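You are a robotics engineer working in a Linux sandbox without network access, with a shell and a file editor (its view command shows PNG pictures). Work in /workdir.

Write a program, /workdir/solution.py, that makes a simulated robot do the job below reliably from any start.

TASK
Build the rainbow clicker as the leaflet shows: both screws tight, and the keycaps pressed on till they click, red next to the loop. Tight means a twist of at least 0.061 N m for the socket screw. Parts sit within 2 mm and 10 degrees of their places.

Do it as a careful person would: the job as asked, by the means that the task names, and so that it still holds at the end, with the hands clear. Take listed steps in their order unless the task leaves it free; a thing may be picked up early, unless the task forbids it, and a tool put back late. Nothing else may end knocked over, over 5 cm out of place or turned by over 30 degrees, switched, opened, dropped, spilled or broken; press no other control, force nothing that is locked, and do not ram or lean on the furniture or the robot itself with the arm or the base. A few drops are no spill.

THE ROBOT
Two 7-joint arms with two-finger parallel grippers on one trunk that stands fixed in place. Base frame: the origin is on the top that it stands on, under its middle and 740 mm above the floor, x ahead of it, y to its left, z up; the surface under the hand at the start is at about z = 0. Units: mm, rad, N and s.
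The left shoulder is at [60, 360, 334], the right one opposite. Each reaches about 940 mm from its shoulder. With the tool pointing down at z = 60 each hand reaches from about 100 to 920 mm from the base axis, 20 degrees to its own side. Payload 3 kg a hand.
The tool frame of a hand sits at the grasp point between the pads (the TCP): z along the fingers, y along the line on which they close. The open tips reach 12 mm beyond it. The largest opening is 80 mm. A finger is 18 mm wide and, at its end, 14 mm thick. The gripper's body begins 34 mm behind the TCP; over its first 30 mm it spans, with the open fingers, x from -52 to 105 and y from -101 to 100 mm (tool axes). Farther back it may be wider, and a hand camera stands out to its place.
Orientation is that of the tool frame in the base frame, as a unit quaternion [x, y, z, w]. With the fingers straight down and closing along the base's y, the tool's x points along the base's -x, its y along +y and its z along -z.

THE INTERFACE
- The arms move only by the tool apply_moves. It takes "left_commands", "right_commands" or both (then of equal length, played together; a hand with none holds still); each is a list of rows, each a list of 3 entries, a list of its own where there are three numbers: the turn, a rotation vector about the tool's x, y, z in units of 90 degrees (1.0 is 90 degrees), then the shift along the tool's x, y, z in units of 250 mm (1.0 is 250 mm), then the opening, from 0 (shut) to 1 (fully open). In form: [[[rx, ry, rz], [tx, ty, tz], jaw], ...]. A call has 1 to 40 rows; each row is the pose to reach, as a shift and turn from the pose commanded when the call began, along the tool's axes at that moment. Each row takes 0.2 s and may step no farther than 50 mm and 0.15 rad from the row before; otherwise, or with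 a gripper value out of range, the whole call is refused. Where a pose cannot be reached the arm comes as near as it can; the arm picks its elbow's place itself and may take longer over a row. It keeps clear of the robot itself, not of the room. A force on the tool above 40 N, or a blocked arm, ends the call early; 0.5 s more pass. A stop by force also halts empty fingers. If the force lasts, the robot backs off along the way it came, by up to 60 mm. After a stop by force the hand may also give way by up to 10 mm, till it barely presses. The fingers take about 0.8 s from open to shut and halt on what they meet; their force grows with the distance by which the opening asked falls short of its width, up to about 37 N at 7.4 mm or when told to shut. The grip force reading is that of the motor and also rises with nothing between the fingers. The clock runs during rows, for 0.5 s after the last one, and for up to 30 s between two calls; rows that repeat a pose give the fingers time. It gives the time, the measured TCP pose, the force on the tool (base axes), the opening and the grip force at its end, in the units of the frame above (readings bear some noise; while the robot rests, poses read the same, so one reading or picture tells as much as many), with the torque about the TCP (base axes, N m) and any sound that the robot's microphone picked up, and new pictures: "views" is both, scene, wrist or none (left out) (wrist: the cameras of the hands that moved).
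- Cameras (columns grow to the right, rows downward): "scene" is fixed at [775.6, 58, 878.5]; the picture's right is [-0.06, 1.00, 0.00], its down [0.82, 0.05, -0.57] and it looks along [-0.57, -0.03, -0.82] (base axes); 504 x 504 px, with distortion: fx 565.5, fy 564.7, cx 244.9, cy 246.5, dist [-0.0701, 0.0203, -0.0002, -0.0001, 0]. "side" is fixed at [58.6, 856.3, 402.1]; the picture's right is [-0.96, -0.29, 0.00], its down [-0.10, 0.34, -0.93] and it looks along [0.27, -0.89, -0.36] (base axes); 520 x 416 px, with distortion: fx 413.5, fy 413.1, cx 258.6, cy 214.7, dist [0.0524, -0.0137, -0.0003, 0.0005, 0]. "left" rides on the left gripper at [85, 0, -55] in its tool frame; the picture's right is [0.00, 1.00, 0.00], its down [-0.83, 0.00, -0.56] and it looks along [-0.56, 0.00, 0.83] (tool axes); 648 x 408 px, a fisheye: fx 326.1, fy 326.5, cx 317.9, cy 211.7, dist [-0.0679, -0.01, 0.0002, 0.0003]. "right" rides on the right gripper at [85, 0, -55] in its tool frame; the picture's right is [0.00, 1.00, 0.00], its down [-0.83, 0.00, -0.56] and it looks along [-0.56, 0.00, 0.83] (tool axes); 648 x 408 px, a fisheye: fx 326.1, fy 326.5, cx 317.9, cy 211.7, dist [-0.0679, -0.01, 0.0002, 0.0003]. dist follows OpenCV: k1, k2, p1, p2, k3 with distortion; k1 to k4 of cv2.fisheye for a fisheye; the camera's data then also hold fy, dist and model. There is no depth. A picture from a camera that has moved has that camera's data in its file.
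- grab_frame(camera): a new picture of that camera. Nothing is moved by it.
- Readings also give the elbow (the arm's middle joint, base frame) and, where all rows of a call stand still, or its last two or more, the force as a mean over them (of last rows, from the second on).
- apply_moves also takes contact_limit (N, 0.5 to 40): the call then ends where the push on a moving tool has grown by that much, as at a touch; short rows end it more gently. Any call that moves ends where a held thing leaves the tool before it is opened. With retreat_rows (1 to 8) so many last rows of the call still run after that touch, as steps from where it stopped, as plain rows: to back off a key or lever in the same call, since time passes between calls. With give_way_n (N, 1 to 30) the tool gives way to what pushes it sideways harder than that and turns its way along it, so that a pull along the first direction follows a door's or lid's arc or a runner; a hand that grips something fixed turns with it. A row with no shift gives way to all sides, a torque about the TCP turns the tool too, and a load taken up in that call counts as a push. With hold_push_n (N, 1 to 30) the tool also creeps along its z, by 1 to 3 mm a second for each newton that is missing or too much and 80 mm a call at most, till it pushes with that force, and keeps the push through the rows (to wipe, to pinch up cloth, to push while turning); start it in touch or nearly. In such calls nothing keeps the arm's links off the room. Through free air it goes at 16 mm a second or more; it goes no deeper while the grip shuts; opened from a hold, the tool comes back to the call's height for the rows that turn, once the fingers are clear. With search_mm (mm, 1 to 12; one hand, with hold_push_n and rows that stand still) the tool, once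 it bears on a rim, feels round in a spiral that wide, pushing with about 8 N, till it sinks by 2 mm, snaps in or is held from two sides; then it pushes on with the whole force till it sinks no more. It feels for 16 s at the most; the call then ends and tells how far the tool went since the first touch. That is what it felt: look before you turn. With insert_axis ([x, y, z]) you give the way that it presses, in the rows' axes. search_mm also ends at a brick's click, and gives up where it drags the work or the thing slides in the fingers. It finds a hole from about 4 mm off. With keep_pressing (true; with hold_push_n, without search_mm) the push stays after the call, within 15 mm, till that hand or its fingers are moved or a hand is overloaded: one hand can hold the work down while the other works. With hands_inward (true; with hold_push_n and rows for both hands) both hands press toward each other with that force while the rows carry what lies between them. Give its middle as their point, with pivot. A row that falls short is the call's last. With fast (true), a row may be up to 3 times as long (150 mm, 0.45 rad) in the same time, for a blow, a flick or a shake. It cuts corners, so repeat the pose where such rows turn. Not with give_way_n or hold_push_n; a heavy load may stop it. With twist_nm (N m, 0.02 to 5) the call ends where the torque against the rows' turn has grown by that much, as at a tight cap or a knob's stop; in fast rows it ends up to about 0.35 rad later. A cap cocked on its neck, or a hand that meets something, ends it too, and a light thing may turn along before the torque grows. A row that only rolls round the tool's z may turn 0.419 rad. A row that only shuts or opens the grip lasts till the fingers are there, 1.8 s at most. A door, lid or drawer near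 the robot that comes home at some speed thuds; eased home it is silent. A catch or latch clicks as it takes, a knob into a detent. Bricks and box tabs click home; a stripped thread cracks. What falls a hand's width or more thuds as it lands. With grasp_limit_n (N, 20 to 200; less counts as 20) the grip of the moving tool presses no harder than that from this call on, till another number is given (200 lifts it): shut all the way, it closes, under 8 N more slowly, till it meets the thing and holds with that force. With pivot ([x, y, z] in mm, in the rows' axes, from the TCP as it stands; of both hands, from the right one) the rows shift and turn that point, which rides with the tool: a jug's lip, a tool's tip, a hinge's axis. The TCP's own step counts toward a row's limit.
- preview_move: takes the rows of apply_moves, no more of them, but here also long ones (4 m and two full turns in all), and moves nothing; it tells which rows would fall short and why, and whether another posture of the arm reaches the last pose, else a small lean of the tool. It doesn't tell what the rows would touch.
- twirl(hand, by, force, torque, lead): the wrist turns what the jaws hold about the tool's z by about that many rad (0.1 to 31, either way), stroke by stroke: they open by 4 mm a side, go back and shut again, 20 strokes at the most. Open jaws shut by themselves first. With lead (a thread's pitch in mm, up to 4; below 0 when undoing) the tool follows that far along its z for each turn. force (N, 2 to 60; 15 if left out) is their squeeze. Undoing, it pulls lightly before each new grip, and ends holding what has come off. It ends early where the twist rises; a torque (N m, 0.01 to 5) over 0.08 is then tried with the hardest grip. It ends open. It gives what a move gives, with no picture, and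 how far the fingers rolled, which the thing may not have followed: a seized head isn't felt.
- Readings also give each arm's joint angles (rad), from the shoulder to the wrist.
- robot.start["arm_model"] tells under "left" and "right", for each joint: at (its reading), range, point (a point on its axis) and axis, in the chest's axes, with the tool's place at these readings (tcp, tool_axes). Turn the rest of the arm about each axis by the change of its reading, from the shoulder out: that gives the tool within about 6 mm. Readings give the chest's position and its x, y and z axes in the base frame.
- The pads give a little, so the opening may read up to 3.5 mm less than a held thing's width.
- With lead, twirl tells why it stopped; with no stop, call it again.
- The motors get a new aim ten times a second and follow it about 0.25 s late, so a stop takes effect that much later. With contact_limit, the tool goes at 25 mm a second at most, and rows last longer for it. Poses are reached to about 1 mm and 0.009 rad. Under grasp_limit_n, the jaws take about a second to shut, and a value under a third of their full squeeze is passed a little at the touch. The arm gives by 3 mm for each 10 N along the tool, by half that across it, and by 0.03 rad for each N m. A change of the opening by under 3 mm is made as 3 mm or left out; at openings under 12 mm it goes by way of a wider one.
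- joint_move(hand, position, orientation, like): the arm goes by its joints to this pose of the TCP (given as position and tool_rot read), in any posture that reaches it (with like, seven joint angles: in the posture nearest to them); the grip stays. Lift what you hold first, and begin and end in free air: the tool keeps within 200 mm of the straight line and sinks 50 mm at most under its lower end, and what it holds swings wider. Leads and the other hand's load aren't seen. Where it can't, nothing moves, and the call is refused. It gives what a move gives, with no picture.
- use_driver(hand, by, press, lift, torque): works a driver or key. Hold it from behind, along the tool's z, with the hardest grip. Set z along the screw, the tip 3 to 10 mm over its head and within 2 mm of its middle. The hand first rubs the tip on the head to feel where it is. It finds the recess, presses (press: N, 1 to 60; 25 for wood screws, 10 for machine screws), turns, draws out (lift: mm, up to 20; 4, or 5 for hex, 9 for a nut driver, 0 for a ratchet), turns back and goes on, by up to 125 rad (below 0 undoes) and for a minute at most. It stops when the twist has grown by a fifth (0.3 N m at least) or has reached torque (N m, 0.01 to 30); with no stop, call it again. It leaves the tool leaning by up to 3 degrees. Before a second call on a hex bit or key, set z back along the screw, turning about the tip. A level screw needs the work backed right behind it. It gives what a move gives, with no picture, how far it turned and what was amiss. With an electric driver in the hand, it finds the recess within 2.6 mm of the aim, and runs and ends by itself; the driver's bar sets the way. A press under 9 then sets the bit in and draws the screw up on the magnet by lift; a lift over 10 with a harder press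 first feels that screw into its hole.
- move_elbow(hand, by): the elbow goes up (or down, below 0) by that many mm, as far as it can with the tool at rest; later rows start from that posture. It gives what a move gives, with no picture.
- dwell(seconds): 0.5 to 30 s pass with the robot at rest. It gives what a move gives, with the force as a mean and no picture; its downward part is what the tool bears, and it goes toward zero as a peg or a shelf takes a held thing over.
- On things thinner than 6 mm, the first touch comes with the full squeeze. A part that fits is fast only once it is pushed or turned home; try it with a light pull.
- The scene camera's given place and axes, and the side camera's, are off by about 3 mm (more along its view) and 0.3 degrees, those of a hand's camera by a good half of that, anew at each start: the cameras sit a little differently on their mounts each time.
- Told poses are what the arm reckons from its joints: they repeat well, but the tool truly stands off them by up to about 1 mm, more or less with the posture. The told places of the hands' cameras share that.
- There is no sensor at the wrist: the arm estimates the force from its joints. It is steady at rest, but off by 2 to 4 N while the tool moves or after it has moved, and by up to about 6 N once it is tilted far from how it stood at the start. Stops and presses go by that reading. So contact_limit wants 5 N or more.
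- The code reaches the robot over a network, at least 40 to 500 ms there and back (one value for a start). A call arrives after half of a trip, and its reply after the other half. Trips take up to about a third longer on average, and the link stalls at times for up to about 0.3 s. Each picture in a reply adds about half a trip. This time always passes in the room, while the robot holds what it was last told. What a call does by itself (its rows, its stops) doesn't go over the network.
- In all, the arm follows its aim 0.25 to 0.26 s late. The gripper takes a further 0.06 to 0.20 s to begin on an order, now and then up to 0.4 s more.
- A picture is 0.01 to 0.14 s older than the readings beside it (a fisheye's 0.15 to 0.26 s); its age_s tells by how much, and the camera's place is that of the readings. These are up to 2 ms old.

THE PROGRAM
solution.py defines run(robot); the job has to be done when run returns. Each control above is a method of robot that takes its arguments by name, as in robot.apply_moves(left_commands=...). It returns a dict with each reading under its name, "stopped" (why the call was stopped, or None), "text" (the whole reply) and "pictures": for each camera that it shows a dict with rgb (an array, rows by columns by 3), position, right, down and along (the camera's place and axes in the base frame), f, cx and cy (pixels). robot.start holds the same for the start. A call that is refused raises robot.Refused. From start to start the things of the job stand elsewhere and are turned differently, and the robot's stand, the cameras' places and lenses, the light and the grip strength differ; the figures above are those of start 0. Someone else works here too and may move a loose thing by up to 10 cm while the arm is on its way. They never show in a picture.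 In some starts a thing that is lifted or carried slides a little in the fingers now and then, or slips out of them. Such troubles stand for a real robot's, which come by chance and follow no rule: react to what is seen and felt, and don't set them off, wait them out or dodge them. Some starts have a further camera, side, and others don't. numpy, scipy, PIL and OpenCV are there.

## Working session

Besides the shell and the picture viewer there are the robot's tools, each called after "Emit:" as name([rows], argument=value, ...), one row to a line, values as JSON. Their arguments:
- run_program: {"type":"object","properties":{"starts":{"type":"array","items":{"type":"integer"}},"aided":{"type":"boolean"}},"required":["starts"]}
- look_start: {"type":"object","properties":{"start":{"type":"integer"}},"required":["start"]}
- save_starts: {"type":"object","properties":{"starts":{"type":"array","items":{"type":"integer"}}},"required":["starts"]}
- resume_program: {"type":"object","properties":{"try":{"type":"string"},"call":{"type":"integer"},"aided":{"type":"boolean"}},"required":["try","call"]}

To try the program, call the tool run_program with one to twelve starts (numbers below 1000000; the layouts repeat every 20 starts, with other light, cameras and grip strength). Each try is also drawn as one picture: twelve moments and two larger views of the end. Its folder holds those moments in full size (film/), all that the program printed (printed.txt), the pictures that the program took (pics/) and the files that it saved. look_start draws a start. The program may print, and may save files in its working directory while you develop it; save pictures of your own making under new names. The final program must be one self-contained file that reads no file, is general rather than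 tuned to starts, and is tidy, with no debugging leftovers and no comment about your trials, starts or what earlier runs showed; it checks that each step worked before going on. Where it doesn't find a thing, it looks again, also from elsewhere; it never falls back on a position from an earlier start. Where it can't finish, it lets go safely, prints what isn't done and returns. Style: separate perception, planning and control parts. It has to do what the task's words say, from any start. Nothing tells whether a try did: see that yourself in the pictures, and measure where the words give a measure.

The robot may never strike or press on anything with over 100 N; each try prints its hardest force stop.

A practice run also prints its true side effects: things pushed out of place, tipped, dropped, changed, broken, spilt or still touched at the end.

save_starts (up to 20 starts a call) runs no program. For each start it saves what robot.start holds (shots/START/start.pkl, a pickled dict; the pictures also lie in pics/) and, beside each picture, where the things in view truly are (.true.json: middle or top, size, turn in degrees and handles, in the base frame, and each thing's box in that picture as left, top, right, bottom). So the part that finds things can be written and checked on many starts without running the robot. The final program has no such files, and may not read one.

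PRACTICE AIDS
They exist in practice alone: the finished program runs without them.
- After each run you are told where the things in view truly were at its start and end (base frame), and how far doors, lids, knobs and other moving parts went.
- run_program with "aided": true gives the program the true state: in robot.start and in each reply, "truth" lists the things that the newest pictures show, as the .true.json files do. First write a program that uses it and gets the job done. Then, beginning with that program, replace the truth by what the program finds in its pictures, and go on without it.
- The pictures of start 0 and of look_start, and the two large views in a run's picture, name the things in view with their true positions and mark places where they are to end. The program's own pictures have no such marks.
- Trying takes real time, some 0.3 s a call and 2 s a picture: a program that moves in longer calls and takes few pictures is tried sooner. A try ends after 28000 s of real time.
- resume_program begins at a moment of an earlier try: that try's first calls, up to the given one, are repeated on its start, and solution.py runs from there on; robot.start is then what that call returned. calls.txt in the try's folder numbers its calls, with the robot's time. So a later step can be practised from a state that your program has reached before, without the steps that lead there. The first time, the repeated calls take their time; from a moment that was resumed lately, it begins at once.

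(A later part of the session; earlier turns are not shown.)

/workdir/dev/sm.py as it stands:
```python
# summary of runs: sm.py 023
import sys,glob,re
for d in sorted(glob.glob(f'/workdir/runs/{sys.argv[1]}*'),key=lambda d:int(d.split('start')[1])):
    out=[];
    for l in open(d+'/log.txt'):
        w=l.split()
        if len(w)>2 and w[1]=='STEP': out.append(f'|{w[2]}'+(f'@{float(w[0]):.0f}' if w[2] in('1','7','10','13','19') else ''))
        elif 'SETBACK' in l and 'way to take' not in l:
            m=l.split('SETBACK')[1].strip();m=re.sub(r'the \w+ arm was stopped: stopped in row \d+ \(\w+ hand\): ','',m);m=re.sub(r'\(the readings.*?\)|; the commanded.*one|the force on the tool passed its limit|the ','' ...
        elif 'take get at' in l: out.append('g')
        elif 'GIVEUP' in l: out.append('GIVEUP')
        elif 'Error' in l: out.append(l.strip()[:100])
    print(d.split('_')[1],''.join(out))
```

```bash
cd /workdir && ls && wc src/*.py && cat build.sh && tail -n 80 solution.py
```

```text
__pycache__
build.sh
dev
dump.py
pics
runs
shots
solution.py
src
start0
   161    688   5243 src/0_geometry.py
   352   2099  17473 src/1_perception.py
   149    925   7558 src/2_scene.py
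   291   2092  15714 src/3_parts.py
   461   3026  24179 src/4_planning.py
   272   2106  16450 src/5_handling.py
   279   1297  12408 src/6_control.py
   178    975   8944 src/7_job.py
   418   2024  19402 src/8_steps.py
  2561  15232 127371 total
#!/bin/bash
# usage: build.sh [extra dev files]
cd /workdir; cat src/*.py "$@" > solution.py; python -m py_compile solution.py && wc -l solution.py
@hook(None, 'fit_driver')
def _(f, v, e):
    r = f(v, e); log('    fit_driver', f'v{v.n}', r and ((r.p - e.p) @ v.tool.levelled().R, (e.twist_to(r)[3:] / DEG).round(1), T(DRIVER, C(DRIVER, r)))); return r
@hook(Arm, 'press')
def _(f, s, depth):
    z = s.pose.p[2]; r = f(s, depth); log('    press', depth, 'went', z - s.pose.p[2], 'to', s.pose.p[2] - _S['job'].world.kit.p[2], s.reading('contact_force'), s.width); return r
@hook(Arm, 'grip')
def _(f, s, o):
    f(s, o)
    if o == 0: log('    grip', s.width, s.reading('contact_force'), s.reading('finger_force'))
KINDS = {k.name: k for k in [SWITCH, SCREW, TOP_PLATE, DRIVER] + CAPS}
def enc(x):
    if isinstance(x, Kind): return ('K', x.name)
    if isinstance(x, (Pose, Box, Part, World)): return ('O', type(x).__name__, {k: enc(v) for k, v in vars(x).items()})
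    return [enc(v) for v in x] if isinstance(x, list) else x
def dec(x):
    if isinstance(x, tuple) and x[0] == 'K': return KINDS[x[1]]
    if isinstance(x, tuple) and x[0] == 'O': o = object.__new__(globals()[x[1]]); vars(o).update({k: dec(v) for k, v in x[2].items()}); return o
    return [dec(v) for v in x] if isinstance(x, list) else x
@hook(Job, 'attempt')
def _(f, s, step, **k):
    n = _S['step'] = _S.get('step', -1) + 1; arg = getattr(step, 'args', [''])[-1]
    _S['t'] = max(a.reply['time_s'] for a in s.arms.values())
    log('STEP', n, getattr(step, 'func', step).__name__, getattr(arg, 'name', arg), f"real {time.time() - _S['t0']:.0f}")
    if s.world: pickle.dump(dict(step=n, t=_S['t'], world=enc(s.world), loop=s.loop_side, active=s.pilot.active, arms={h: (a.mount, a.gains, a.opening, bool(a.load)) for h, a in s.arms.items()}), open(f's{n}.pkl', 'wb'))
    _S['begun'] = _S['t']
    try: return f(s, step, **k)
    except Exception as e:
        log('GIVEUP', repr(e)); _S['begun'] = 1e9; _S['bad'] = _S.get('bad', 0) + 1; print('GIVEUP', n)
        if not isinstance(e, (Setback, TimeoutError)): log(traceback.format_exc())
        if _S['bad'] > 2: raise SystemExit
        for _ in range(3):
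            with suppress(Setback):
                s.recover(None)
                if s.loaded: s.put_down(s.loaded)
                break
RESUME = None
@hook(Job, 'steps')
def _(f, s):
    steps = list(f(s))
    if RESUME:
        d = pickle.loads(RESUME[0]); s.world = dec(d['world']); s.loop_side = d['loop']; s.surveys = 1; _S['step'] = d['step'] - 1
        pl = Planner(s.chains, s.world); s.handling, s.pilot = Handling(pl), Pilot(s.arms, pl, d['active'])
        for h, (m, g, o, l) in d['arms'].items():
            a = s.arms[h]; a.mount, a.gains, a.opening = m, g, o; a.load = next(p for p in s.world.parts if p.held) if l else None
        steps = steps[d['step']:RESUME[1]]
    return steps
@hook(None, 'run')
def _(f, robot):
    try: f(robot)
    except BaseException as e: log(traceback.format_exc()); print('CRASH', repr(e)[:150])
@hook(Scout, 'feel_case')
def _(f, s, hand):
    r = f(s, hand); log('  felt', hand, r, 'case z', s.world.case.p[2]); return r
@hook(None, 'loop_side')
def _(f, views, case):
    log('  loop', [round(edge_share(views, LOOP, case @ Pose([111 * side, 0, 0])), 2) for side in (-1, 1)]); return f(views, case)
@hook(Arm, 'spin')
def _(f, s, tip, angles, **k):
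    c = _S['job'].world.case; a = c.inverse(s.pose(tip)); F = s.reading('contact_force'); y = s.pose; t = s.reading('torque')[2]
    r = f(s, tip, angles, **k)
    if 'twist_nm' in k: log('    spin', a.round(1), F[2], '->', c.inverse(s.pose(tip)).round(1), s.reading('contact_force').round(), 'tw', t, s.reading('torque')[2], 'by', s.turned_from(y), 'STOP' * r)
    return r
@hook(Job, 'measure_tip')
def _(f, s, arm, *a):
    h = arm.load.held; f(s, arm, *a); log('    tip', h.p, '->', arm.load.held.p)
@hook(Arm, 'raise_elbow')
def _(f, s):
    q = s.joints; f(s); log('   elbow', q, s.joints)
@hook(Arm, 'press_till_click')
def _(f, s, way):
    r = f(s, way); log('    click', r, 'at', s.pose.p[2] - _S['job'].world.kit.p[2]); return r
@hook(None, 'screw_shows')
def _(f, v, c, seat):
    r = f(v, c, seat); log('    screw_shows', f'v{v.n}', r, T(SCREW, c(seat.p + UP * 8.4))); return r
@hook(None, 'fit_case')
def _(f, views, shape, e, **k):
    r = f(views, shape, e, **k); log('    fit_case', f'v{views[-1].n}', r and (e.twist_to(r)[[0, 1, 5]] / [1, 1, DEG]), r and f'ag{agreement(views, shape, r)[0]:.2f} es{edge_share(views, shape, r):.2f}')
    if r: pickle.dump((views[-1].n, 'measure_case', shape.solids, shape.marks, shape.pitch, r.p, r.R), open('fits.pkl', 'ab'))
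    return r
```

Emit:
run_program(starts=[41,46,50,52,53,54,58,59,40,48,55,43], aided=true)

```text
start 41: the program ran to its end; ended at 1912 s after 973 calls; force stops 0; side effects: none; picture: runs/039_start41/film.png
truly, at the start (base frame, mm): key switch middle [174.0, 74.0, 0.0], turned -131.0 degrees; key switch middle [125.0, 240.0, 0.0], turned -46.0 degrees; key switch middle [285.0, 281.0, -3.0], turned -85.0 degrees; key switch middle [405.0, -86.0, 8.0], turned -108.0 degrees; key switch middle [312.0, 118.0, 8.0], turned -81.0 degrees; key switch middle [240.0, 215.0, 8.0], turned 101.0 degrees; top plate middle [338.0, -17.0, 11.0], turned -93.0 degrees; keycap middle [302.0, -215.0, 5.0], turned -83.0 degrees; keycap middle [155.0, -286.0, -3.0], turned 3.0 degrees; keycap middle [305.0, -170.0, 5.0], turned -90.0 degrees; keycap middle [76.0, -53.0, -3.0], turned -117.0 degrees; keycap middle [300.0, -260.0, 5.0], turned -76.0 degrees; keycap middle [257.0, -236.0, 5.0], turned 173.0 degrees; socket screw middle [402.0, 126.0, 2.0], turned -102.0 degrees; socket screw middle [380.0, 95.0, 2.0], turned -68.0 degrees; clicker leaflet middle [581.0, 72.0, 123.0], turned -98.0 degrees
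truly, at the end (base frame, mm): key switch middle [250.0, 2.0, 19.0], turned 87.0 degrees; key switch middle [246.0, -76.0, 19.0], turned 87.0 degrees; key switch middle [247.0, -50.0, 19.0], turned -3.0 degrees; key switch middle [253.0, 54.0, 19.0], turned 177.0 degrees; key switch middle [251.0, 28.0, 19.0], turned -93.0 degrees; key switch middle [249.0, -24.0, 19.0], turned 177.0 degrees; top plate middle [250.0, -11.0, 19.0], turned -93.0 degrees; keycap middle [253.0, 54.0, 32.0], turned -93.0 degrees; keycap middle [251.0, 28.0, 32.0], turned -94.0 degrees; keycap middle [250.0, 2.0, 32.0], turned 177.0 degrees; keycap middle [249.0, -24.0, 32.0], turned -93.0 degrees; keycap middle [247.0, -50.0, 32.0], turned 87.0 degrees; keycap middle [246.0, -76.0, 32.0], turned 86.0 degrees; socket screw middle [244.0, -105.0, 19.0], turned -40.0 degrees; socket screw middle [254.0, 83.0, 19.0], turned -42.0 degrees; folded yellow t-shirt middle [431.0, -464.0, 30.0], turned -92.0 degrees
The clicker is built.

start 46: the program ran to its end; ended at 1815 s after 1089 calls; force stops 0; side effects: none; picture: runs/039_start46/film.png
truly, at the start (base frame, mm): key switch middle [178.0, 142.0, 13.0], turned 112.0 degrees; key switch middle [73.0, 182.0, 5.0], turned -125.0 degrees; key switch middle [278.0, 334.0, 5.0], turned 46.0 degrees; key switch middle [369.0, -47.0, 13.0], turned 149.0 degrees; key switch middle [381.0, -139.0, 5.0], turned 124.0 degrees; key switch middle [264.0, 263.0, 5.0], turned -68.0 degrees; top plate middle [287.0, -25.0, 15.0], turned -97.0 degrees; keycap middle [240.0, -221.0, 10.0], turned -87.0 degrees; keycap middle [141.0, -257.0, 10.0], turned 52.0 degrees; keycap middle [245.0, -176.0, 10.0], turned -94.0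 degrees; keycap middle [89.0, -155.0, 2.0], turned -74.0 degrees; keycap middle [234.0, -266.0, 10.0], turned -80.0 degrees; keycap middle [185.0, -215.0, 10.0], turned -108.0 degrees; socket screw middle [341.0, 152.0, 6.0], turned -76.0 degrees; socket screw middle [356.0, 77.0, 6.0], turned -52.0 degrees; clicker leaflet middle [554.0, 14.0, 128.0], turned -95.0 degrees
truly, at the end (base frame, mm): key switch middle [196.0, -27.0, 24.0], turned 173.0 degrees; key switch middle [193.0, -53.0, 24.0], turned 83.0 degrees; key switch middle [190.0, -79.0, 24.0], turned 83.0 degrees; key switch middle [206.0, 51.0, 24.0], turned 83.0 degrees; key switch middle [203.0, 25.0, 24.0], turned 173.0 degrees; key switch middle [200.0, -1.0, 24.0], turned -7.0 degrees; top plate middle [198.0, -14.0, 23.0], turned -97.0 degrees; keycap middle [206.0, 51.0, 36.0], turned 83.0 degrees; keycap middle [203.0, 25.0, 36.0], turned 83.0 degrees; keycap middle [200.0, -1.0, 36.0], turned 173.0 degrees; keycap middle [196.0, -27.0, 36.0], turned -8.0 degrees; keycap middle [193.0, -53.0, 36.0], turned 173.0 degrees; keycap middle [190.0, -79.0, 36.0], turned -98.0 degrees; socket screw middle [210.0, 79.0, 23.0], turned -100.0 degrees; socket screw middle [187.0, -107.0, 23.0], turned -66.0 degrees; folded yellow t-shirt middle [352.0, -477.0, 34.0], turned -95.0 degrees
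The clicker is built.

start 50: the program ran to its end; ended at 1693 s after 1147 calls; force stops 0; side effects: none; picture: runs/039_start50/film.png
truly, at the start (base frame, mm): key switch middle [166.0, 164.0, 8.0], turned 50.0 degrees; key switch middle [169.0, 309.0, 5.0], turned -73.0 degrees; key switch middle [196.0, 362.0, 5.0], turned -121.0 degrees; key switch middle [438.0, 31.0, 5.0], turned 154.0 degrees; key switch middle [433.0, 114.0, 5.0], turned 127.0 degrees; key switch middle [149.0, 259.0, 1.0], turned -135.0 degrees; top plate middle [336.0, 38.0, 15.0], turned -86.0 degrees; keycap middle [324.0, -164.0, 10.0], turned -76.0 degrees; keycap middle [248.0, -230.0, 10.0], turned -76.0 degrees; keycap middle [321.0, -119.0, 10.0], turned -83.0 degrees; keycap middle [222.0, -152.0, 10.0], turned -74.0 degrees; keycap middle [336.0, -238.0, 8.0], turned -160.0 degrees; keycap middle [132.0, -121.0, 2.0], turned -162.0 degrees; socket screw middle [327.0, 257.0, 6.0], turned 167.0 degrees; socket screw middle [423.0, 177.0, 2.0], turned 10.0 degrees; clicker leaflet middle [563.0, 112.0, 128.0], turned -88.0 degrees
truly, at the end (base frame, mm): key switch middle [244.0, 72.0, 24.0], turned 94.0 degrees; key switch middle [249.0, -6.0, 24.0], turned 4.0 degrees; key switch middle [242.0, 98.0, 24.0], turned 94.0 degrees; key switch middle [248.0, 20.0, 24.0], turned -176.0 degrees; key switch middle [246.0, 46.0, 24.0], turned -176.0 degrees; key switch middle [251.0, -32.0, 24.0], turned 94.0 degrees; top plate middle [247.0, 33.0, 23.0], turned -86.0 degrees; keycap middle [242.0, 98.0, 36.0], turned -86.0 degrees; keycap middle [244.0, 72.0, 36.0], turned -86.0 degrees; keycap middle [246.0, 46.0, 36.0], turned -176.0 degrees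; keycap middle [248.0, 20.0, 36.0], turned 4.0 degrees; keycap middle [249.0, -6.0, 36.0], turned -86.0 degrees; keycap middle [251.0, -32.0, 36.0], turned -176.0 degrees; socket screw middle [240.0, 127.0, 23.0], turned -70.0 degrees; socket screw middle [253.0, -61.0, 23.0], turned -173.0 degrees; yellow t-shirt middle [405.0, 480.0, 28.0], its own corners (two of the hem, then the upper outer ends) [[416.0, 416.0, -4.0], [408.0, 463.0, -4.0], [502.0, 521.0, -4.0], [336.0, 422.0, -4.0]], the middle of its top edge [412.0, 560.0, -3.0], 19% lying open
The clicker is built.

start 52: the program ran to its end; ended at 1969 s after 1455 calls; force stops 4, the hardest at 42 N; side effects: none; picture: runs/039_start52/film.png
truly, at the start (base frame, mm): key switch middle [241.0, 308.0, 8.0], turned -2.0 degrees; key switch middle [183.0, 316.0, 8.0], turned -105.0 degrees; key switch middle [152.0, 363.0, 8.0], turned 152.0 degrees; key switch middle [407.0, 236.0, 0.0], turned 9.0 degrees; key switch middle [319.0, -34.0, 8.0], turned 34.0 degrees; key switch middle [256.0, 408.0, 0.0], turned -143.0 degrees; top plate middle [302.0, 101.0, 10.0], turned -88.0 degrees; keycap middle [283.0, -100.0, 5.0], turned -78.0 degrees; keycap middle [214.0, -160.0, 5.0], turned 163.0 degrees; keycap middle [282.0, -55.0, 5.0], turned -85.0 degrees; keycap middle [158.0, -80.0, 5.0], turned -6.0 degrees; keycap middle [294.0, -154.0, 5.0], turned -22.0 degrees; keycap middle [143.0, -163.0, -3.0], turned 33.0 degrees; socket screw middle [406.0, 287.0, -6.0], turned 148.0 degrees; socket screw middle [354.0, 193.0, 2.0], turned -41.0 degrees; clicker leaflet middle [546.0, 177.0, 123.0], turned -86.0 degrees
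truly, at the end (base frame, mm): key switch middle [212.0, 136.0, 19.0], turned -88.0 degrees; key switch middle [211.0, 162.0, 19.0], turned 1.0 degrees; key switch middle [152.0, 363.0, 8.0], turned 152.0 degrees; key switch middle [214.0, 58.0, 19.0], turned 92.0 degrees; key switch middle [213.0, 110.0, 19.0], turned 2.0 degrees; key switch middle [214.0, 84.0, 19.0], turned 92.0 degrees; top plate middle [213.0, 98.0, 19.0], turned -88.0 degrees; keycap middle [211.0, 162.0, 31.0], turned -89.0 degrees; keycap middle [212.0, 136.0, 31.0], turned 92.0 degrees; keycap middle [213.0, 110.0, 31.0], turned -178.0 degrees; keycap middle [214.0, 84.0, 31.0], turned -89.0 degrees; keycap middle [214.0, 58.0, 31.0], turned -89.0 degrees; keycap middle [215.0, 31.0, 28.0], turned -178.0 degrees; socket screw middle [216.0, 3.0, 18.0], turned 1.0 degrees; socket screw middle [210.0, 191.0, 18.0], turned -107.0 degrees; yellow t-shirt middle [387.0, 541.0, 24.0], its own corners (two of the hem, then the upper outer ends) [[396.0, 476.0, -8.0], [389.0, 524.0, -8.0], [486.0, 578.0, -9.0], [316.0, 484.0, -8.0]], the middle of its top edge [398.0, 620.0, -8.0], 19% lying open
GIVEUP 6
GIVEUP 18
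The clicker is built.

start 53: the program ran to its end; ended at 1729 s after 1079 calls; force stops 0; side effects: none; picture: runs/039_start53/film.png
truly, at the start (base frame, mm): key switch middle [253.0, 250.0, 1.0], turned -123.0 degrees; key switch middle [282.0, 286.0, 1.0], turned 168.0 degrees; key switch middle [66.0, 53.0, 1.0], turned 9.0 degrees; key switch middle [387.0, -41.0, 9.0], turned -88.0 degrees; key switch middle [421.0, -103.0, 9.0], turned -126.0 degrees; key switch middle [102.0, 262.0, 1.0], turned 23.0 degrees; top plate middle [332.0, -37.0, 12.0], turned -89.0 degrees; keycap middle [309.0, -237.0, 6.0], turned -79.0 degrees; keycap middle [176.0, -263.0, 3.0], turned -103.0 degrees; keycap middle [309.0, -192.0, 6.0], turned -86.0 degrees; keycap middle [219.0, -182.0, 6.0], turned -23.0 degrees; keycap middle [309.0, -282.0, 6.0], turned -72.0 degrees; keycap middle [269.0, -237.0, 6.0], turned 110.0 degrees; socket screw middle [448.0, 144.0, -5.0], turned -40.0 degrees; socket screw middle [409.0, 56.0, 3.0], turned -110.0 degrees; clicker leaflet middle [581.0, -1.0, 124.0], turned -93.0 degrees
truly, at the end (base frame, mm): key switch middle [243.0, -24.0, 20.0], turned -180.0 degrees; key switch middle [243.0, -76.0, 20.0], turned -180.0 degrees; key switch middle [243.0, -50.0, 20.0], turned -90.0 degrees; key switch middle [243.0, 2.0, 20.0], turned -180.0 degrees; key switch middle [243.0, 28.0, 20.0], turned -180.0 degrees; key switch middle [243.0, -102.0, 20.0], turned 0.0 degrees; top plate middle [243.0, -36.0, 20.0], turned -90.0 degrees; keycap middle [279.0, -238.0, 6.0], turned -97.0 degrees; keycap middle [243.0, 2.0, 33.0], turned 180.0 degrees; keycap middle [243.0, -24.0, 33.0], turned 180.0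 degrees; keycap middle [243.0, -50.0, 33.0], turned 0.0 degrees; keycap middle [243.0, -76.0, 33.0], turned 89.0 degrees; keycap middle [243.0, -102.0, 33.0], turned 0.0 degrees; socket screw middle [243.0, -131.0, 20.0], turned -102.0 degrees; socket screw middle [243.0, 57.0, 20.0], turned -37.0 degrees; folded yellow t-shirt middle [452.0, -477.0, 31.0], turned -88.0 degrees
GIVEUP 13
The clicker is built.

start 54: the program ran to its end; ended at 1759 s after 1227 calls; force stops 1, the hardest at 48 N; side effects: none; picture: runs/039_start54/film.png
truly, at the start (base frame, mm): key switch middle [123.0, 144.0, 3.0], turned -127.0 degrees; key switch middle [181.0, 210.0, 11.0], turned 112.0 degrees; key switch middle [174.0, 260.0, 11.0], turned -117.0 degrees; key switch middle [382.0, 139.0, 11.0], turned 177.0 degrees; key switch middle [428.0, 190.0, 3.0], turned 170.0 degrees; key switch middle [160.0, 159.0, 3.0], turned -3.0 degrees; top plate middle [329.0, 32.0, 14.0], turned -87.0 degrees; keycap middle [314.0, -169.0, 8.0], turned -77.0 degrees; keycap middle [258.0, -246.0, 8.0], turned -32.0 degrees; keycap middle [312.0, -124.0, 8.0], turned -84.0 degrees; keycap middle [175.0, -124.0, 5.0], turned -161.0 degrees; keycap middle [316.0, -214.0, 8.0], turned -70.0 degrees; keycap middle [259.0, -172.0, 8.0], turned -98.0 degrees; socket screw middle [329.0, 206.0, 5.0], turned -61.0 degrees; socket screw middle [433.0, 130.0, -3.0], turned -178.0 degrees; clicker leaflet middle [576.0, -25.0, 127.0], turned -87.0 degrees
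truly, at the end (base frame, mm): key switch middle [239.0, 41.0, 22.0], turned -177.0 degrees; key switch middle [241.0, -11.0, 22.0], turned 92.0 degrees; key switch middle [242.0, -37.0, 22.0], turned 93.0 degrees; key switch middle [237.0, 67.0, 22.0], turned 93.0 degrees; key switch middle [240.0, 15.0, 22.0], turned 92.0 degrees; key switch middle [237.0, 93.0, 22.0], turned -88.0 degrees; top plate middle [239.0, 29.0, 22.0], turned -87.0 degrees; keycap middle [237.0, 93.0, 35.0], turned -88.0 degrees; keycap middle [237.0, 67.0, 35.0], turned -87.0 degrees; keycap middle [239.0, 41.0, 35.0], turned 3.0 degrees; keycap middle [240.0, 15.0, 35.0], turned -88.0 degrees; keycap middle [241.0, -11.0, 35.0], turned 2.0 degrees; keycap middle [242.0, -37.0, 35.0], turned -177.0 degrees; socket screw middle [235.0, 122.0, 22.0], turned -99.0 degrees; socket screw middle [243.0, -66.0, 22.0], turned -74.0 degrees; yellow t-shirt middle [406.0, 473.0, 27.0], its own corners (two of the hem, then the upper outer ends) [[416.0, 408.0, -5.0], [409.0, 456.0, -5.0], [504.0, 512.0, -5.0], [336.0, 415.0, -5.0]], the middle of its top edge [415.0, 552.0, -4.0], 19% lying open
The clicker is built.

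start 58: the program ran to its end; ended at 1917 s after 1131 calls; force stops 2, the hardest at 41 N; side effects: none; picture: runs/039_start58/film.png
truly, at the start (base frame, mm): key switch middle [289.0, 251.0, 9.0], turned -68.0 degrees; key switch middle [39.0, 129.0, 9.0], turned -16.0 degrees; key switch middle [168.0, 110.0, 17.0], turned -67.0 degrees; key switch middle [386.0, 69.0, 17.0], turned 62.0 degrees; key switch middle [415.0, -133.0, 17.0], turned 135.0 degrees; key switch middle [135.0, 275.0, 9.0], turned 56.0 degrees; top plate middle [334.0, -53.0, 19.0], turned -83.0 degrees; keycap middle [332.0, -255.0, 14.0], turned -73.0 degrees; keycap middle [224.0, -303.0, 14.0], turned -57.0 degrees; keycap middle [327.0, -210.0, 14.0], turned -80.0 degrees; keycap middle [197.0, -233.0, 11.0], turned -83.0 degrees; keycap middle [337.0, -299.0, 14.0], turned -66.0 degrees; keycap middle [277.0, -261.0, 14.0], turned -94.0 degrees; socket screw middle [394.0, 150.0, 11.0], turned -59.0 degrees; socket screw middle [319.0, 102.0, 11.0], turned -163.0 degrees; hex screwdriver middle [406.0, -281.0, 60.0], turned -83.0 degrees
truly, at the end (base frame, mm): key switch middle [240.0, -25.0, 28.0], turned 6.0 degrees; key switch middle [244.0, -51.0, 28.0], turned 6.0 degrees; key switch middle [247.0, -76.0, 28.0], turned -84.0 degrees; key switch middle [238.0, 1.0, 28.0], turned 7.0 degrees; key switch middle [250.0, -103.0, 28.0], turned -174.0 degrees; key switch middle [252.0, -128.0, 28.0], turned 97.0 degrees; top plate middle [245.0, -64.0, 28.0], turned -84.0 degrees; keycap middle [238.0, 1.0, 40.0], turned -83.0 degrees; keycap middle [240.0, -25.0, 40.0], turned -174.0 degrees; keycap middle [244.0, -51.0, 40.0], turned -174.0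 degrees; keycap middle [247.0, -76.0, 40.0], turned -174.0 degrees; keycap middle [250.0, -103.0, 40.0], turned -83.0 degrees; keycap middle [252.0, -128.0, 40.0], turned -173.0 degrees; socket screw middle [256.0, -157.0, 27.0], turned -52.0 degrees; socket screw middle [234.0, 30.0, 27.0], turned -136.0 degrees; folded yellow t-shirt middle [500.0, -479.0, 38.0], turned -82.0 degrees
The clicker is built.

start 59: the program ran to its end; ended at 1478 s after 1037 calls; force stops 0; side effects: none; picture: runs/039_start59/film.png
truly, at the start (base frame, mm): key switch middle [167.0, 113.0, 8.0], turned -107.0 degrees; key switch middle [284.0, 184.0, 16.0], turned -11.0 degrees; key switch middle [232.0, 304.0, 8.0], turned -139.0 degrees; key switch middle [431.0, -46.0, 8.0], turned 166.0 degrees; key switch middle [375.0, -10.0, 16.0], turned -19.0 degrees; key switch middle [173.0, 203.0, 8.0], turned -6.0 degrees; top plate middle [326.0, 12.0, 18.0], turned -95.0 degrees; keycap middle [307.0, -186.0, 13.0], turned -119.0 degrees; keycap middle [214.0, -269.0, 5.0], turned 127.0 degrees; keycap middle [289.0, -141.0, 13.0], turned -92.0 degrees; keycap middle [157.0, -119.0, 10.0], turned 138.0 degrees; keycap middle [285.0, -262.0, 10.0], turned 0.0 degrees; keycap middle [230.0, -181.0, 13.0], turned -106.0 degrees; socket screw middle [439.0, 230.0, 6.0], turned 24.0 degrees; socket screw middle [432.0, 72.0, 2.0], turned 150.0 degrees; hex screwdriver middle [352.0, -226.0, 59.0], turned -95.0 degrees
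truly, at the end (base frame, mm): key switch middle [237.0, 8.0, 27.0], turned 175.0 degrees; key switch middle [241.0, 59.0, 27.0], turned 85.0 degrees; key switch middle [239.0, 33.0, 27.0], turned -5.0 degrees; key switch middle [232.0, -44.0, 27.0], turned -95.0 degrees; key switch middle [243.0, 85.0, 27.0], turned -95.0 degrees; key switch middle [234.0, -18.0, 27.0], turned 85.0 degrees; top plate middle [238.0, 20.0, 26.0], turned -95.0 degrees; keycap middle [243.0, 85.0, 39.0], turned 175.0 degrees; keycap middle [241.0, 59.0, 39.0], turned 85.0 degrees; keycap middle [239.0, 33.0, 39.0], turned 174.0 degrees; keycap middle [237.0, 8.0, 39.0], turned 175.0 degrees; keycap middle [234.0, -18.0, 39.0], turned -5.0 degrees; keycap middle [232.0, -44.0, 39.0], turned 175.0 degrees; socket screw middle [230.0, -73.0, 26.0], turned 177.0 degrees; socket screw middle [245.0, 114.0, 26.0], turned 179.0 degrees; folded yellow t-shirt middle [406.0, -438.0, 37.0], turned -93.0 degrees
The clicker is built.

start 40: the program ran to its end; ended at 1747 s after 1047 calls; force stops 0; side effects: none; picture: runs/039_start40/film.png
truly, at the start (base frame, mm): key switch middle [167.0, 190.0, -1.0], turned 40.0 degrees; key switch middle [200.0, 234.0, 9.0], turned 102.0 degrees; key switch middle [284.0, 280.0, 9.0], turned -49.0 degrees; key switch middle [480.0, -1.0, 1.0], turned -30.0 degrees; key switch middle [438.0, 57.0, 9.0], turned -90.0 degrees; key switch middle [205.0, 395.0, 1.0], turned 9.0 degrees; top plate middle [362.0, 36.0, 12.0], turned -85.0 degrees; keycap middle [354.0, -166.0, 6.0], turned -75.0 degrees; keycap middle [164.0, -239.0, -2.0], turned 135.0 degrees; keycap middle [382.0, -122.0, 6.0], turned 134.0 degrees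; keycap middle [310.0, -105.0, 6.0], turned 29.0 degrees; keycap middle [358.0, -210.0, 6.0], turned -68.0 degrees; keycap middle [224.0, -199.0, 4.0], turned -34.0 degrees; socket screw middle [378.0, 210.0, 3.0], turned -95.0 degrees; socket screw middle [403.0, 140.0, 3.0], turned -94.0 degrees; hex screwdriver middle [427.0, -194.0, 52.0], turned -85.0 degrees
truly, at the end (base frame, mm): key switch middle [278.0, -37.0, 20.0], turned 5.0 degrees; key switch middle [274.0, 15.0, 20.0], turned 95.0 degrees; key switch middle [269.0, 67.0, 20.0], turned -85.0 degrees; key switch middle [271.0, 41.0, 20.0], turned -85.0 degrees; key switch middle [267.0, 93.0, 20.0], turned -175.0 degrees; key switch middle [276.0, -11.0, 20.0], turned 5.0 degrees; top plate middle [273.0, 28.0, 20.0], turned -86.0 degrees; keycap middle [267.0, 93.0, 33.0], turned -85.0 degrees; keycap middle [129.0, -279.0, -2.0], turned 129.0 degrees; keycap middle [271.0, 41.0, 33.0], turned 95.0 degrees; keycap middle [274.0, 15.0, 33.0], turned 4.0 degrees; keycap middle [276.0, -11.0, 33.0], turned -175.0 degrees; keycap middle [278.0, -37.0, 33.0], turned -176.0 degrees; socket screw middle [280.0, -65.0, 20.0], turned 171.0 degrees; socket screw middle [265.0, 122.0, 20.0], turned -83.0 degrees; yellow t-shirt middle [422.0, 480.0, 25.0], its own corners (two of the hem, then the upper outer ends) [[434.0, 415.0, -7.0], [426.0, 463.0, -7.0], [519.0, 522.0, -7.0], [354.0, 420.0, -7.0]], the middle of its top edge [429.0, 559.0, -7.0], 19% lying open
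GIVEUP 14
The clicker is built.

start 48: the program ran to its end; ended at 1759 s after 1096 calls; force stops 0; side effects: none; picture: runs/039_start48/film.png
truly, at the start (base frame, mm): key switch middle [233.0, 154.0, 17.0], turned -14.0 degrees; key switch middle [234.0, 373.0, 9.0], turned 122.0 degrees; key switch middle [254.0, 261.0, 17.0], turned 86.0 degrees; key switch middle [442.0, -34.0, 17.0], turned -94.0 degrees; key switch middle [423.0, 106.0, 17.0], turned 152.0 degrees; key switch middle [271.0, 213.0, 17.0], turned 87.0 degrees; top plate middle [360.0, 48.0, 19.0], turned -93.0 degrees; keycap middle [325.0, -129.0, 14.0], turned 141.0 degrees; keycap middle [189.0, -209.0, 10.0], turned -94.0 degrees; keycap middle [341.0, -91.0, 14.0], turned 87.0 degrees; keycap middle [253.0, -79.0, 14.0], turned -23.0 degrees; keycap middle [342.0, -208.0, 14.0], turned -36.0 degrees; keycap middle [194.0, -125.0, 11.0], turned 168.0 degrees; socket screw middle [530.0, 253.0, 2.0], turned 73.0 degrees; socket screw middle [483.0, 228.0, 2.0], turned -120.0 degrees; hex screwdriver middle [392.0, -189.0, 60.0], turned -93.0 degrees
truly, at the end (base frame, mm): key switch middle [275.0, 118.0, 28.0], turned 87.0 degrees; key switch middle [267.0, -12.0, 28.0], turned 177.0 degrees; key switch middle [273.0, 92.0, 28.0], turned 177.0 degrees; key switch middle [269.0, 14.0, 28.0], turned 177.0 degrees; key switch middle [272.0, 66.0, 28.0], turned 177.0 degrees; key switch middle [270.0, 40.0, 28.0], turned 177.0 degrees; top plate middle [271.0, 53.0, 27.0], turned -93.0 degrees; keycap middle [275.0, 118.0, 40.0], turned 87.0 degrees; keycap middle [273.0, 92.0, 40.0], turned -3.0 degrees; keycap middle [272.0, 66.0, 40.0], turned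 -3.0 degrees; keycap middle [270.0, 40.0, 40.0], turned -3.0 degrees; keycap middle [269.0, 14.0, 40.0], turned 177.0 degrees; keycap middle [267.0, -12.0, 40.0], turned 176.0 degrees; socket screw middle [265.0, -40.0, 27.0], turned 133.0 degrees; socket screw middle [276.0, 147.0, 27.0], turned -10.0 degrees; yellow t-shirt middle [483.0, 479.0, 32.0], its own corners (two of the hem, then the upper outer ends) [[486.0, 413.0, 0.0], [484.0, 462.0, 0.0], [585.0, 507.0, 0.0], [408.0, 429.0, 0.0]], the middle of its top edge [501.0, 557.0, 1.0], 19% lying open
The clicker is built.

start 55: the program ran to its end; ended at 1820 s after 1079 calls; force stops 1, the hardest at 63 N; side effects: none; picture: runs/039_start55/film.png
truly, at the start (base frame, mm): key switch middle [291.0, 308.0, 0.0], turned 35.0 degrees; key switch middle [222.0, 155.0, 8.0], turned -122.0 degrees; key switch middle [129.0, 213.0, 0.0], turned -174.0 degrees; key switch middle [319.0, 224.0, 8.0], turned 130.0 degrees; key switch middle [431.0, 43.0, 8.0], turned -82.0 degrees; key switch middle [233.0, 212.0, 8.0], turned -67.0 degrees; top plate middle [352.0, 1.0, 10.0], turned -91.0 degrees; keycap middle [325.0, -199.0, 5.0], turned -81.0 degrees; keycap middle [233.0, -242.0, 5.0], turned 176.0 degrees; keycap middle [325.0, -154.0, 5.0], turned -88.0 degrees; keycap middle [255.0, -128.0, 5.0], turned 179.0 degrees; keycap middle [383.0, -285.0, -3.0], turned 90.0 degrees; keycap middle [206.0, -202.0, 5.0], turned 71.0 degrees; socket screw middle [377.0, 190.0, 2.0], turned -64.0 degrees; socket screw middle [462.0, 136.0, -6.0], turned 63.0 degrees; hex screwdriver middle [394.0, -235.0, 51.0], turned -91.0 degrees
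truly, at the end (base frame, mm): key switch middle [262.0, -36.0, 19.0], turned 89.0 degrees; key switch middle [262.0, -10.0, 19.0], turned 179.0 degrees; key switch middle [262.0, -62.0, 19.0], turned 89.0 degrees; key switch middle [263.0, 42.0, 19.0], turned 179.0 degrees; key switch middle [263.0, 16.0, 19.0], turned -1.0 degrees; key switch middle [263.0, 68.0, 19.0], turned -1.0 degrees; top plate middle [262.0, 3.0, 19.0], turned -91.0 degrees; keycap middle [263.0, 68.0, 31.0], turned -91.0 degrees; keycap middle [263.0, 42.0, 31.0], turned -91.0 degrees; keycap middle [263.0, 16.0, 31.0], turned 89.0 degrees; keycap middle [262.0, -10.0, 31.0], turned 179.0 degrees; keycap middle [262.0, -36.0, 31.0], turned 179.0 degrees; keycap middle [262.0, -62.0, 31.0], turned -1.0 degrees; socket screw middle [263.0, 97.0, 18.0], turned -113.0 degrees; socket screw middle [261.0, -91.0, 18.0], turned -88.0 degrees; folded yellow t-shirt middle [464.0, -442.0, 29.0], turned -89.0 degrees
The clicker is built.

start 43: the program ran to its end; ended at 1763 s after 1095 calls; force stops 1, the hardest at 40 N; side effects: none; picture: runs/039_start43/film.png
truly, at the start (base frame, mm): key switch middle [270.0, 170.0, 16.0], turned 34.0 degrees; key switch middle [237.0, 123.0, 16.0], turned -41.0 degrees; key switch middle [166.0, 235.0, 8.0], turned 146.0 degrees; key switch middle [444.0, -240.0, 16.0], turned -31.0 degrees; key switch middle [341.0, 130.0, 16.0], turned -85.0 degrees; key switch middle [198.0, 56.0, 8.0], turned -11.0 degrees; top plate middle [374.0, -89.0, 18.0], turned -84.0 degrees; keycap middle [369.0, -290.0, 13.0], turned -74.0 degrees; keycap middle [292.0, -372.0, 11.0], turned -139.0 degrees; keycap middle [364.0, -246.0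, 13.0], turned -81.0 degrees; keycap middle [302.0, -224.0, 13.0], turned -88.0 degrees; keycap middle [397.0, -348.0, 13.0], turned -55.0 degrees; keycap middle [239.0, -326.0, 10.0], turned 82.0 degrees; socket screw middle [457.0, 137.0, 2.0], turned 136.0 degrees; socket screw middle [417.0, 27.0, 9.0], turned -107.0 degrees; clicker leaflet middle [623.0, -152.0, 131.0], turned -81.0 degrees
truly, at the end (base frame, mm): key switch middle [282.0, -60.0, 27.0], turned 95.0 degrees; key switch middle [289.0, -137.0, 27.0], turned 95.0 degrees; key switch middle [292.0, -163.0, 27.0], turned 95.0 degrees; key switch middle [280.0, -34.0, 27.0], turned 5.0 degrees; key switch middle [285.0, -86.0, 27.0], turned 5.0 degrees; key switch middle [287.0, -111.0, 27.0], turned -85.0 degrees; top plate middle [286.0, -99.0, 26.0], turned -85.0 degrees; keycap middle [280.0, -34.0, 39.0], turned -85.0 degrees; keycap middle [282.0, -60.0, 39.0], turned -175.0 degrees; keycap middle [285.0, -86.0, 39.0], turned -85.0 degrees; keycap middle [287.0, -111.0, 39.0], turned -175.0 degrees; keycap middle [289.0, -137.0, 39.0], turned -85.0 degrees; keycap middle [292.0, -163.0, 39.0], turned 95.0 degrees; socket screw middle [295.0, -192.0, 26.0], turned -122.0 degrees; socket screw middle [277.0, -5.0, 26.0], turned 168.0 degrees; hex screwdriver middle [443.0, -320.0, 59.0], turned -85.0 degrees
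The clicker is built.
```

```bash
cd /workdir && cp -r src /tmp/src_039 && python dev/sm.py 039 | sed 's/found no way/NW/g; s/+++++*/+*/g'; cat dev/g.sh dev/t.sh
```

```text
start40 |0|1@108|2|3|4|5[NW to bring switch to its place v40]|6g|7@550|8g|9g|10@801|11|12|13@1294|14[orange keycap is no longer where it was v99][NW to get at orange keycap v103]+++[cannot get at orange keycap v103]+*GIVEUP|15|16|17g|18g|19@1720|20
start41 |0|1@128|2|3|4|5gg|6g|7@669|8g|9g|10@987|11|12|13@1414|14g|15|16g|17|18|19@1886|20
start43 |0|1@100|2|3|4|5[NW to bring switch to its place v40]|6|7@502|8g|9g|10@731|11|12|13@1137|14g|15|16g|17g|18g|19@1742|20
start46 |0|1@105|2|3[NW to bring switch to its place v30]|4|5|6|7@531|8g|9g|10@795|11|12|13@1268|14g|15|16|17g[NW to lay blue keycap down v114]|18|19@1798|20
start48 |0|1@107|2|3|4|5|6|7@446|8g[held thing left tool v61]g|9g|10@808[held thing left tool v92]g|11|12|13@1305g|14g|15|16|17g|18g|19@1738|20
start50 |0|1@93[left arm fell short v19]g|2g|3g|4g|5g|6gg|7@676|8|9g|10@896|11|12|13@1237|14|15|16|17g[blue keycap does not click v140]|18|19@1667|20
start52 |0|1@108g|2|3g|4|5|6[NW to get at switch v50]+++[cannot get at switch v50]+*GIVEUP|7@592|8g|9g|10@838|11|12|13@1185|14|15|16|17|18[left arm fell short v134][purple keycap does not click v139]+*GIVEUP|19@1944|20
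start53 |0|1@93|2|3|4g|5|6g[missed switch v48]g|7@459|8g|9g|10@668[key misses screw v89]|11|12|13@1084g[missed red keycap v103][NW to get at red keycap v107]+++[cannot get at red keycap v107]+*GIVEUP|14g|15|16|17g|18|19@1707|20
start54 |0|1@95|2|3|4|5|6g|7@382|8|9g[screw is no longer where it was v71]g|10@645|11[key misses screw v93]+[screwdriver does not go in v96]g+|12|13@1342|14g|15|16g|17g|18|19@1734|20
start55 |0|1@105|2|3|4|5|6g|7@573|8|9g|10@779|11|12|13@1136|14|15[yellow keycap does not sit in its place v104]g|16g|17g|18[arm was blocked (arm near robot's body) v137]|19@1794|20
start58 |0|1@108|2[NW to bring switch to its place v25]|3|4|5|6g|7@625|8|9g|10@862|11|12|13@1315|14|15|16g|17g[arm was blocked (arm near robot's body) v134]|18|19@1893|20
start59 |0|1@93|2|3|4|5|6|7@367|8g[held thing left tool v62]g|9|10@655|11|12|13@989g|14g|15|16g|17g|18|19@1454|20
#!/bin/bash
# g.sh run_start pattern before after [count] [width]
grep -m${5:-1} -B${3:-3} -A${4:-1} -- "$2" /workdir/runs/${1%%:*}_start${1##*:}/log.txt | sed -E 's/ +/ /g; s/\[ /[/g; s/ \]/]/g' | cut -c1-${6:-190}
#!/bin/bash
# t.sh run:start from to [width]
awk -v a=$2 -v b=$3 '{t=$1+0; if(t>m)m=t} m>=a && m<=b' /workdir/runs/${1%%:*}_start${1##*:}/log.txt | sed -E 's/ +/ /g; s/\[ /[/g; s/ \]/]/g; s/ tw .* by//; s/array//g; s/ cpu[0-2]\..//; s/ the / /g' | cut -c1-${4:-130}
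```

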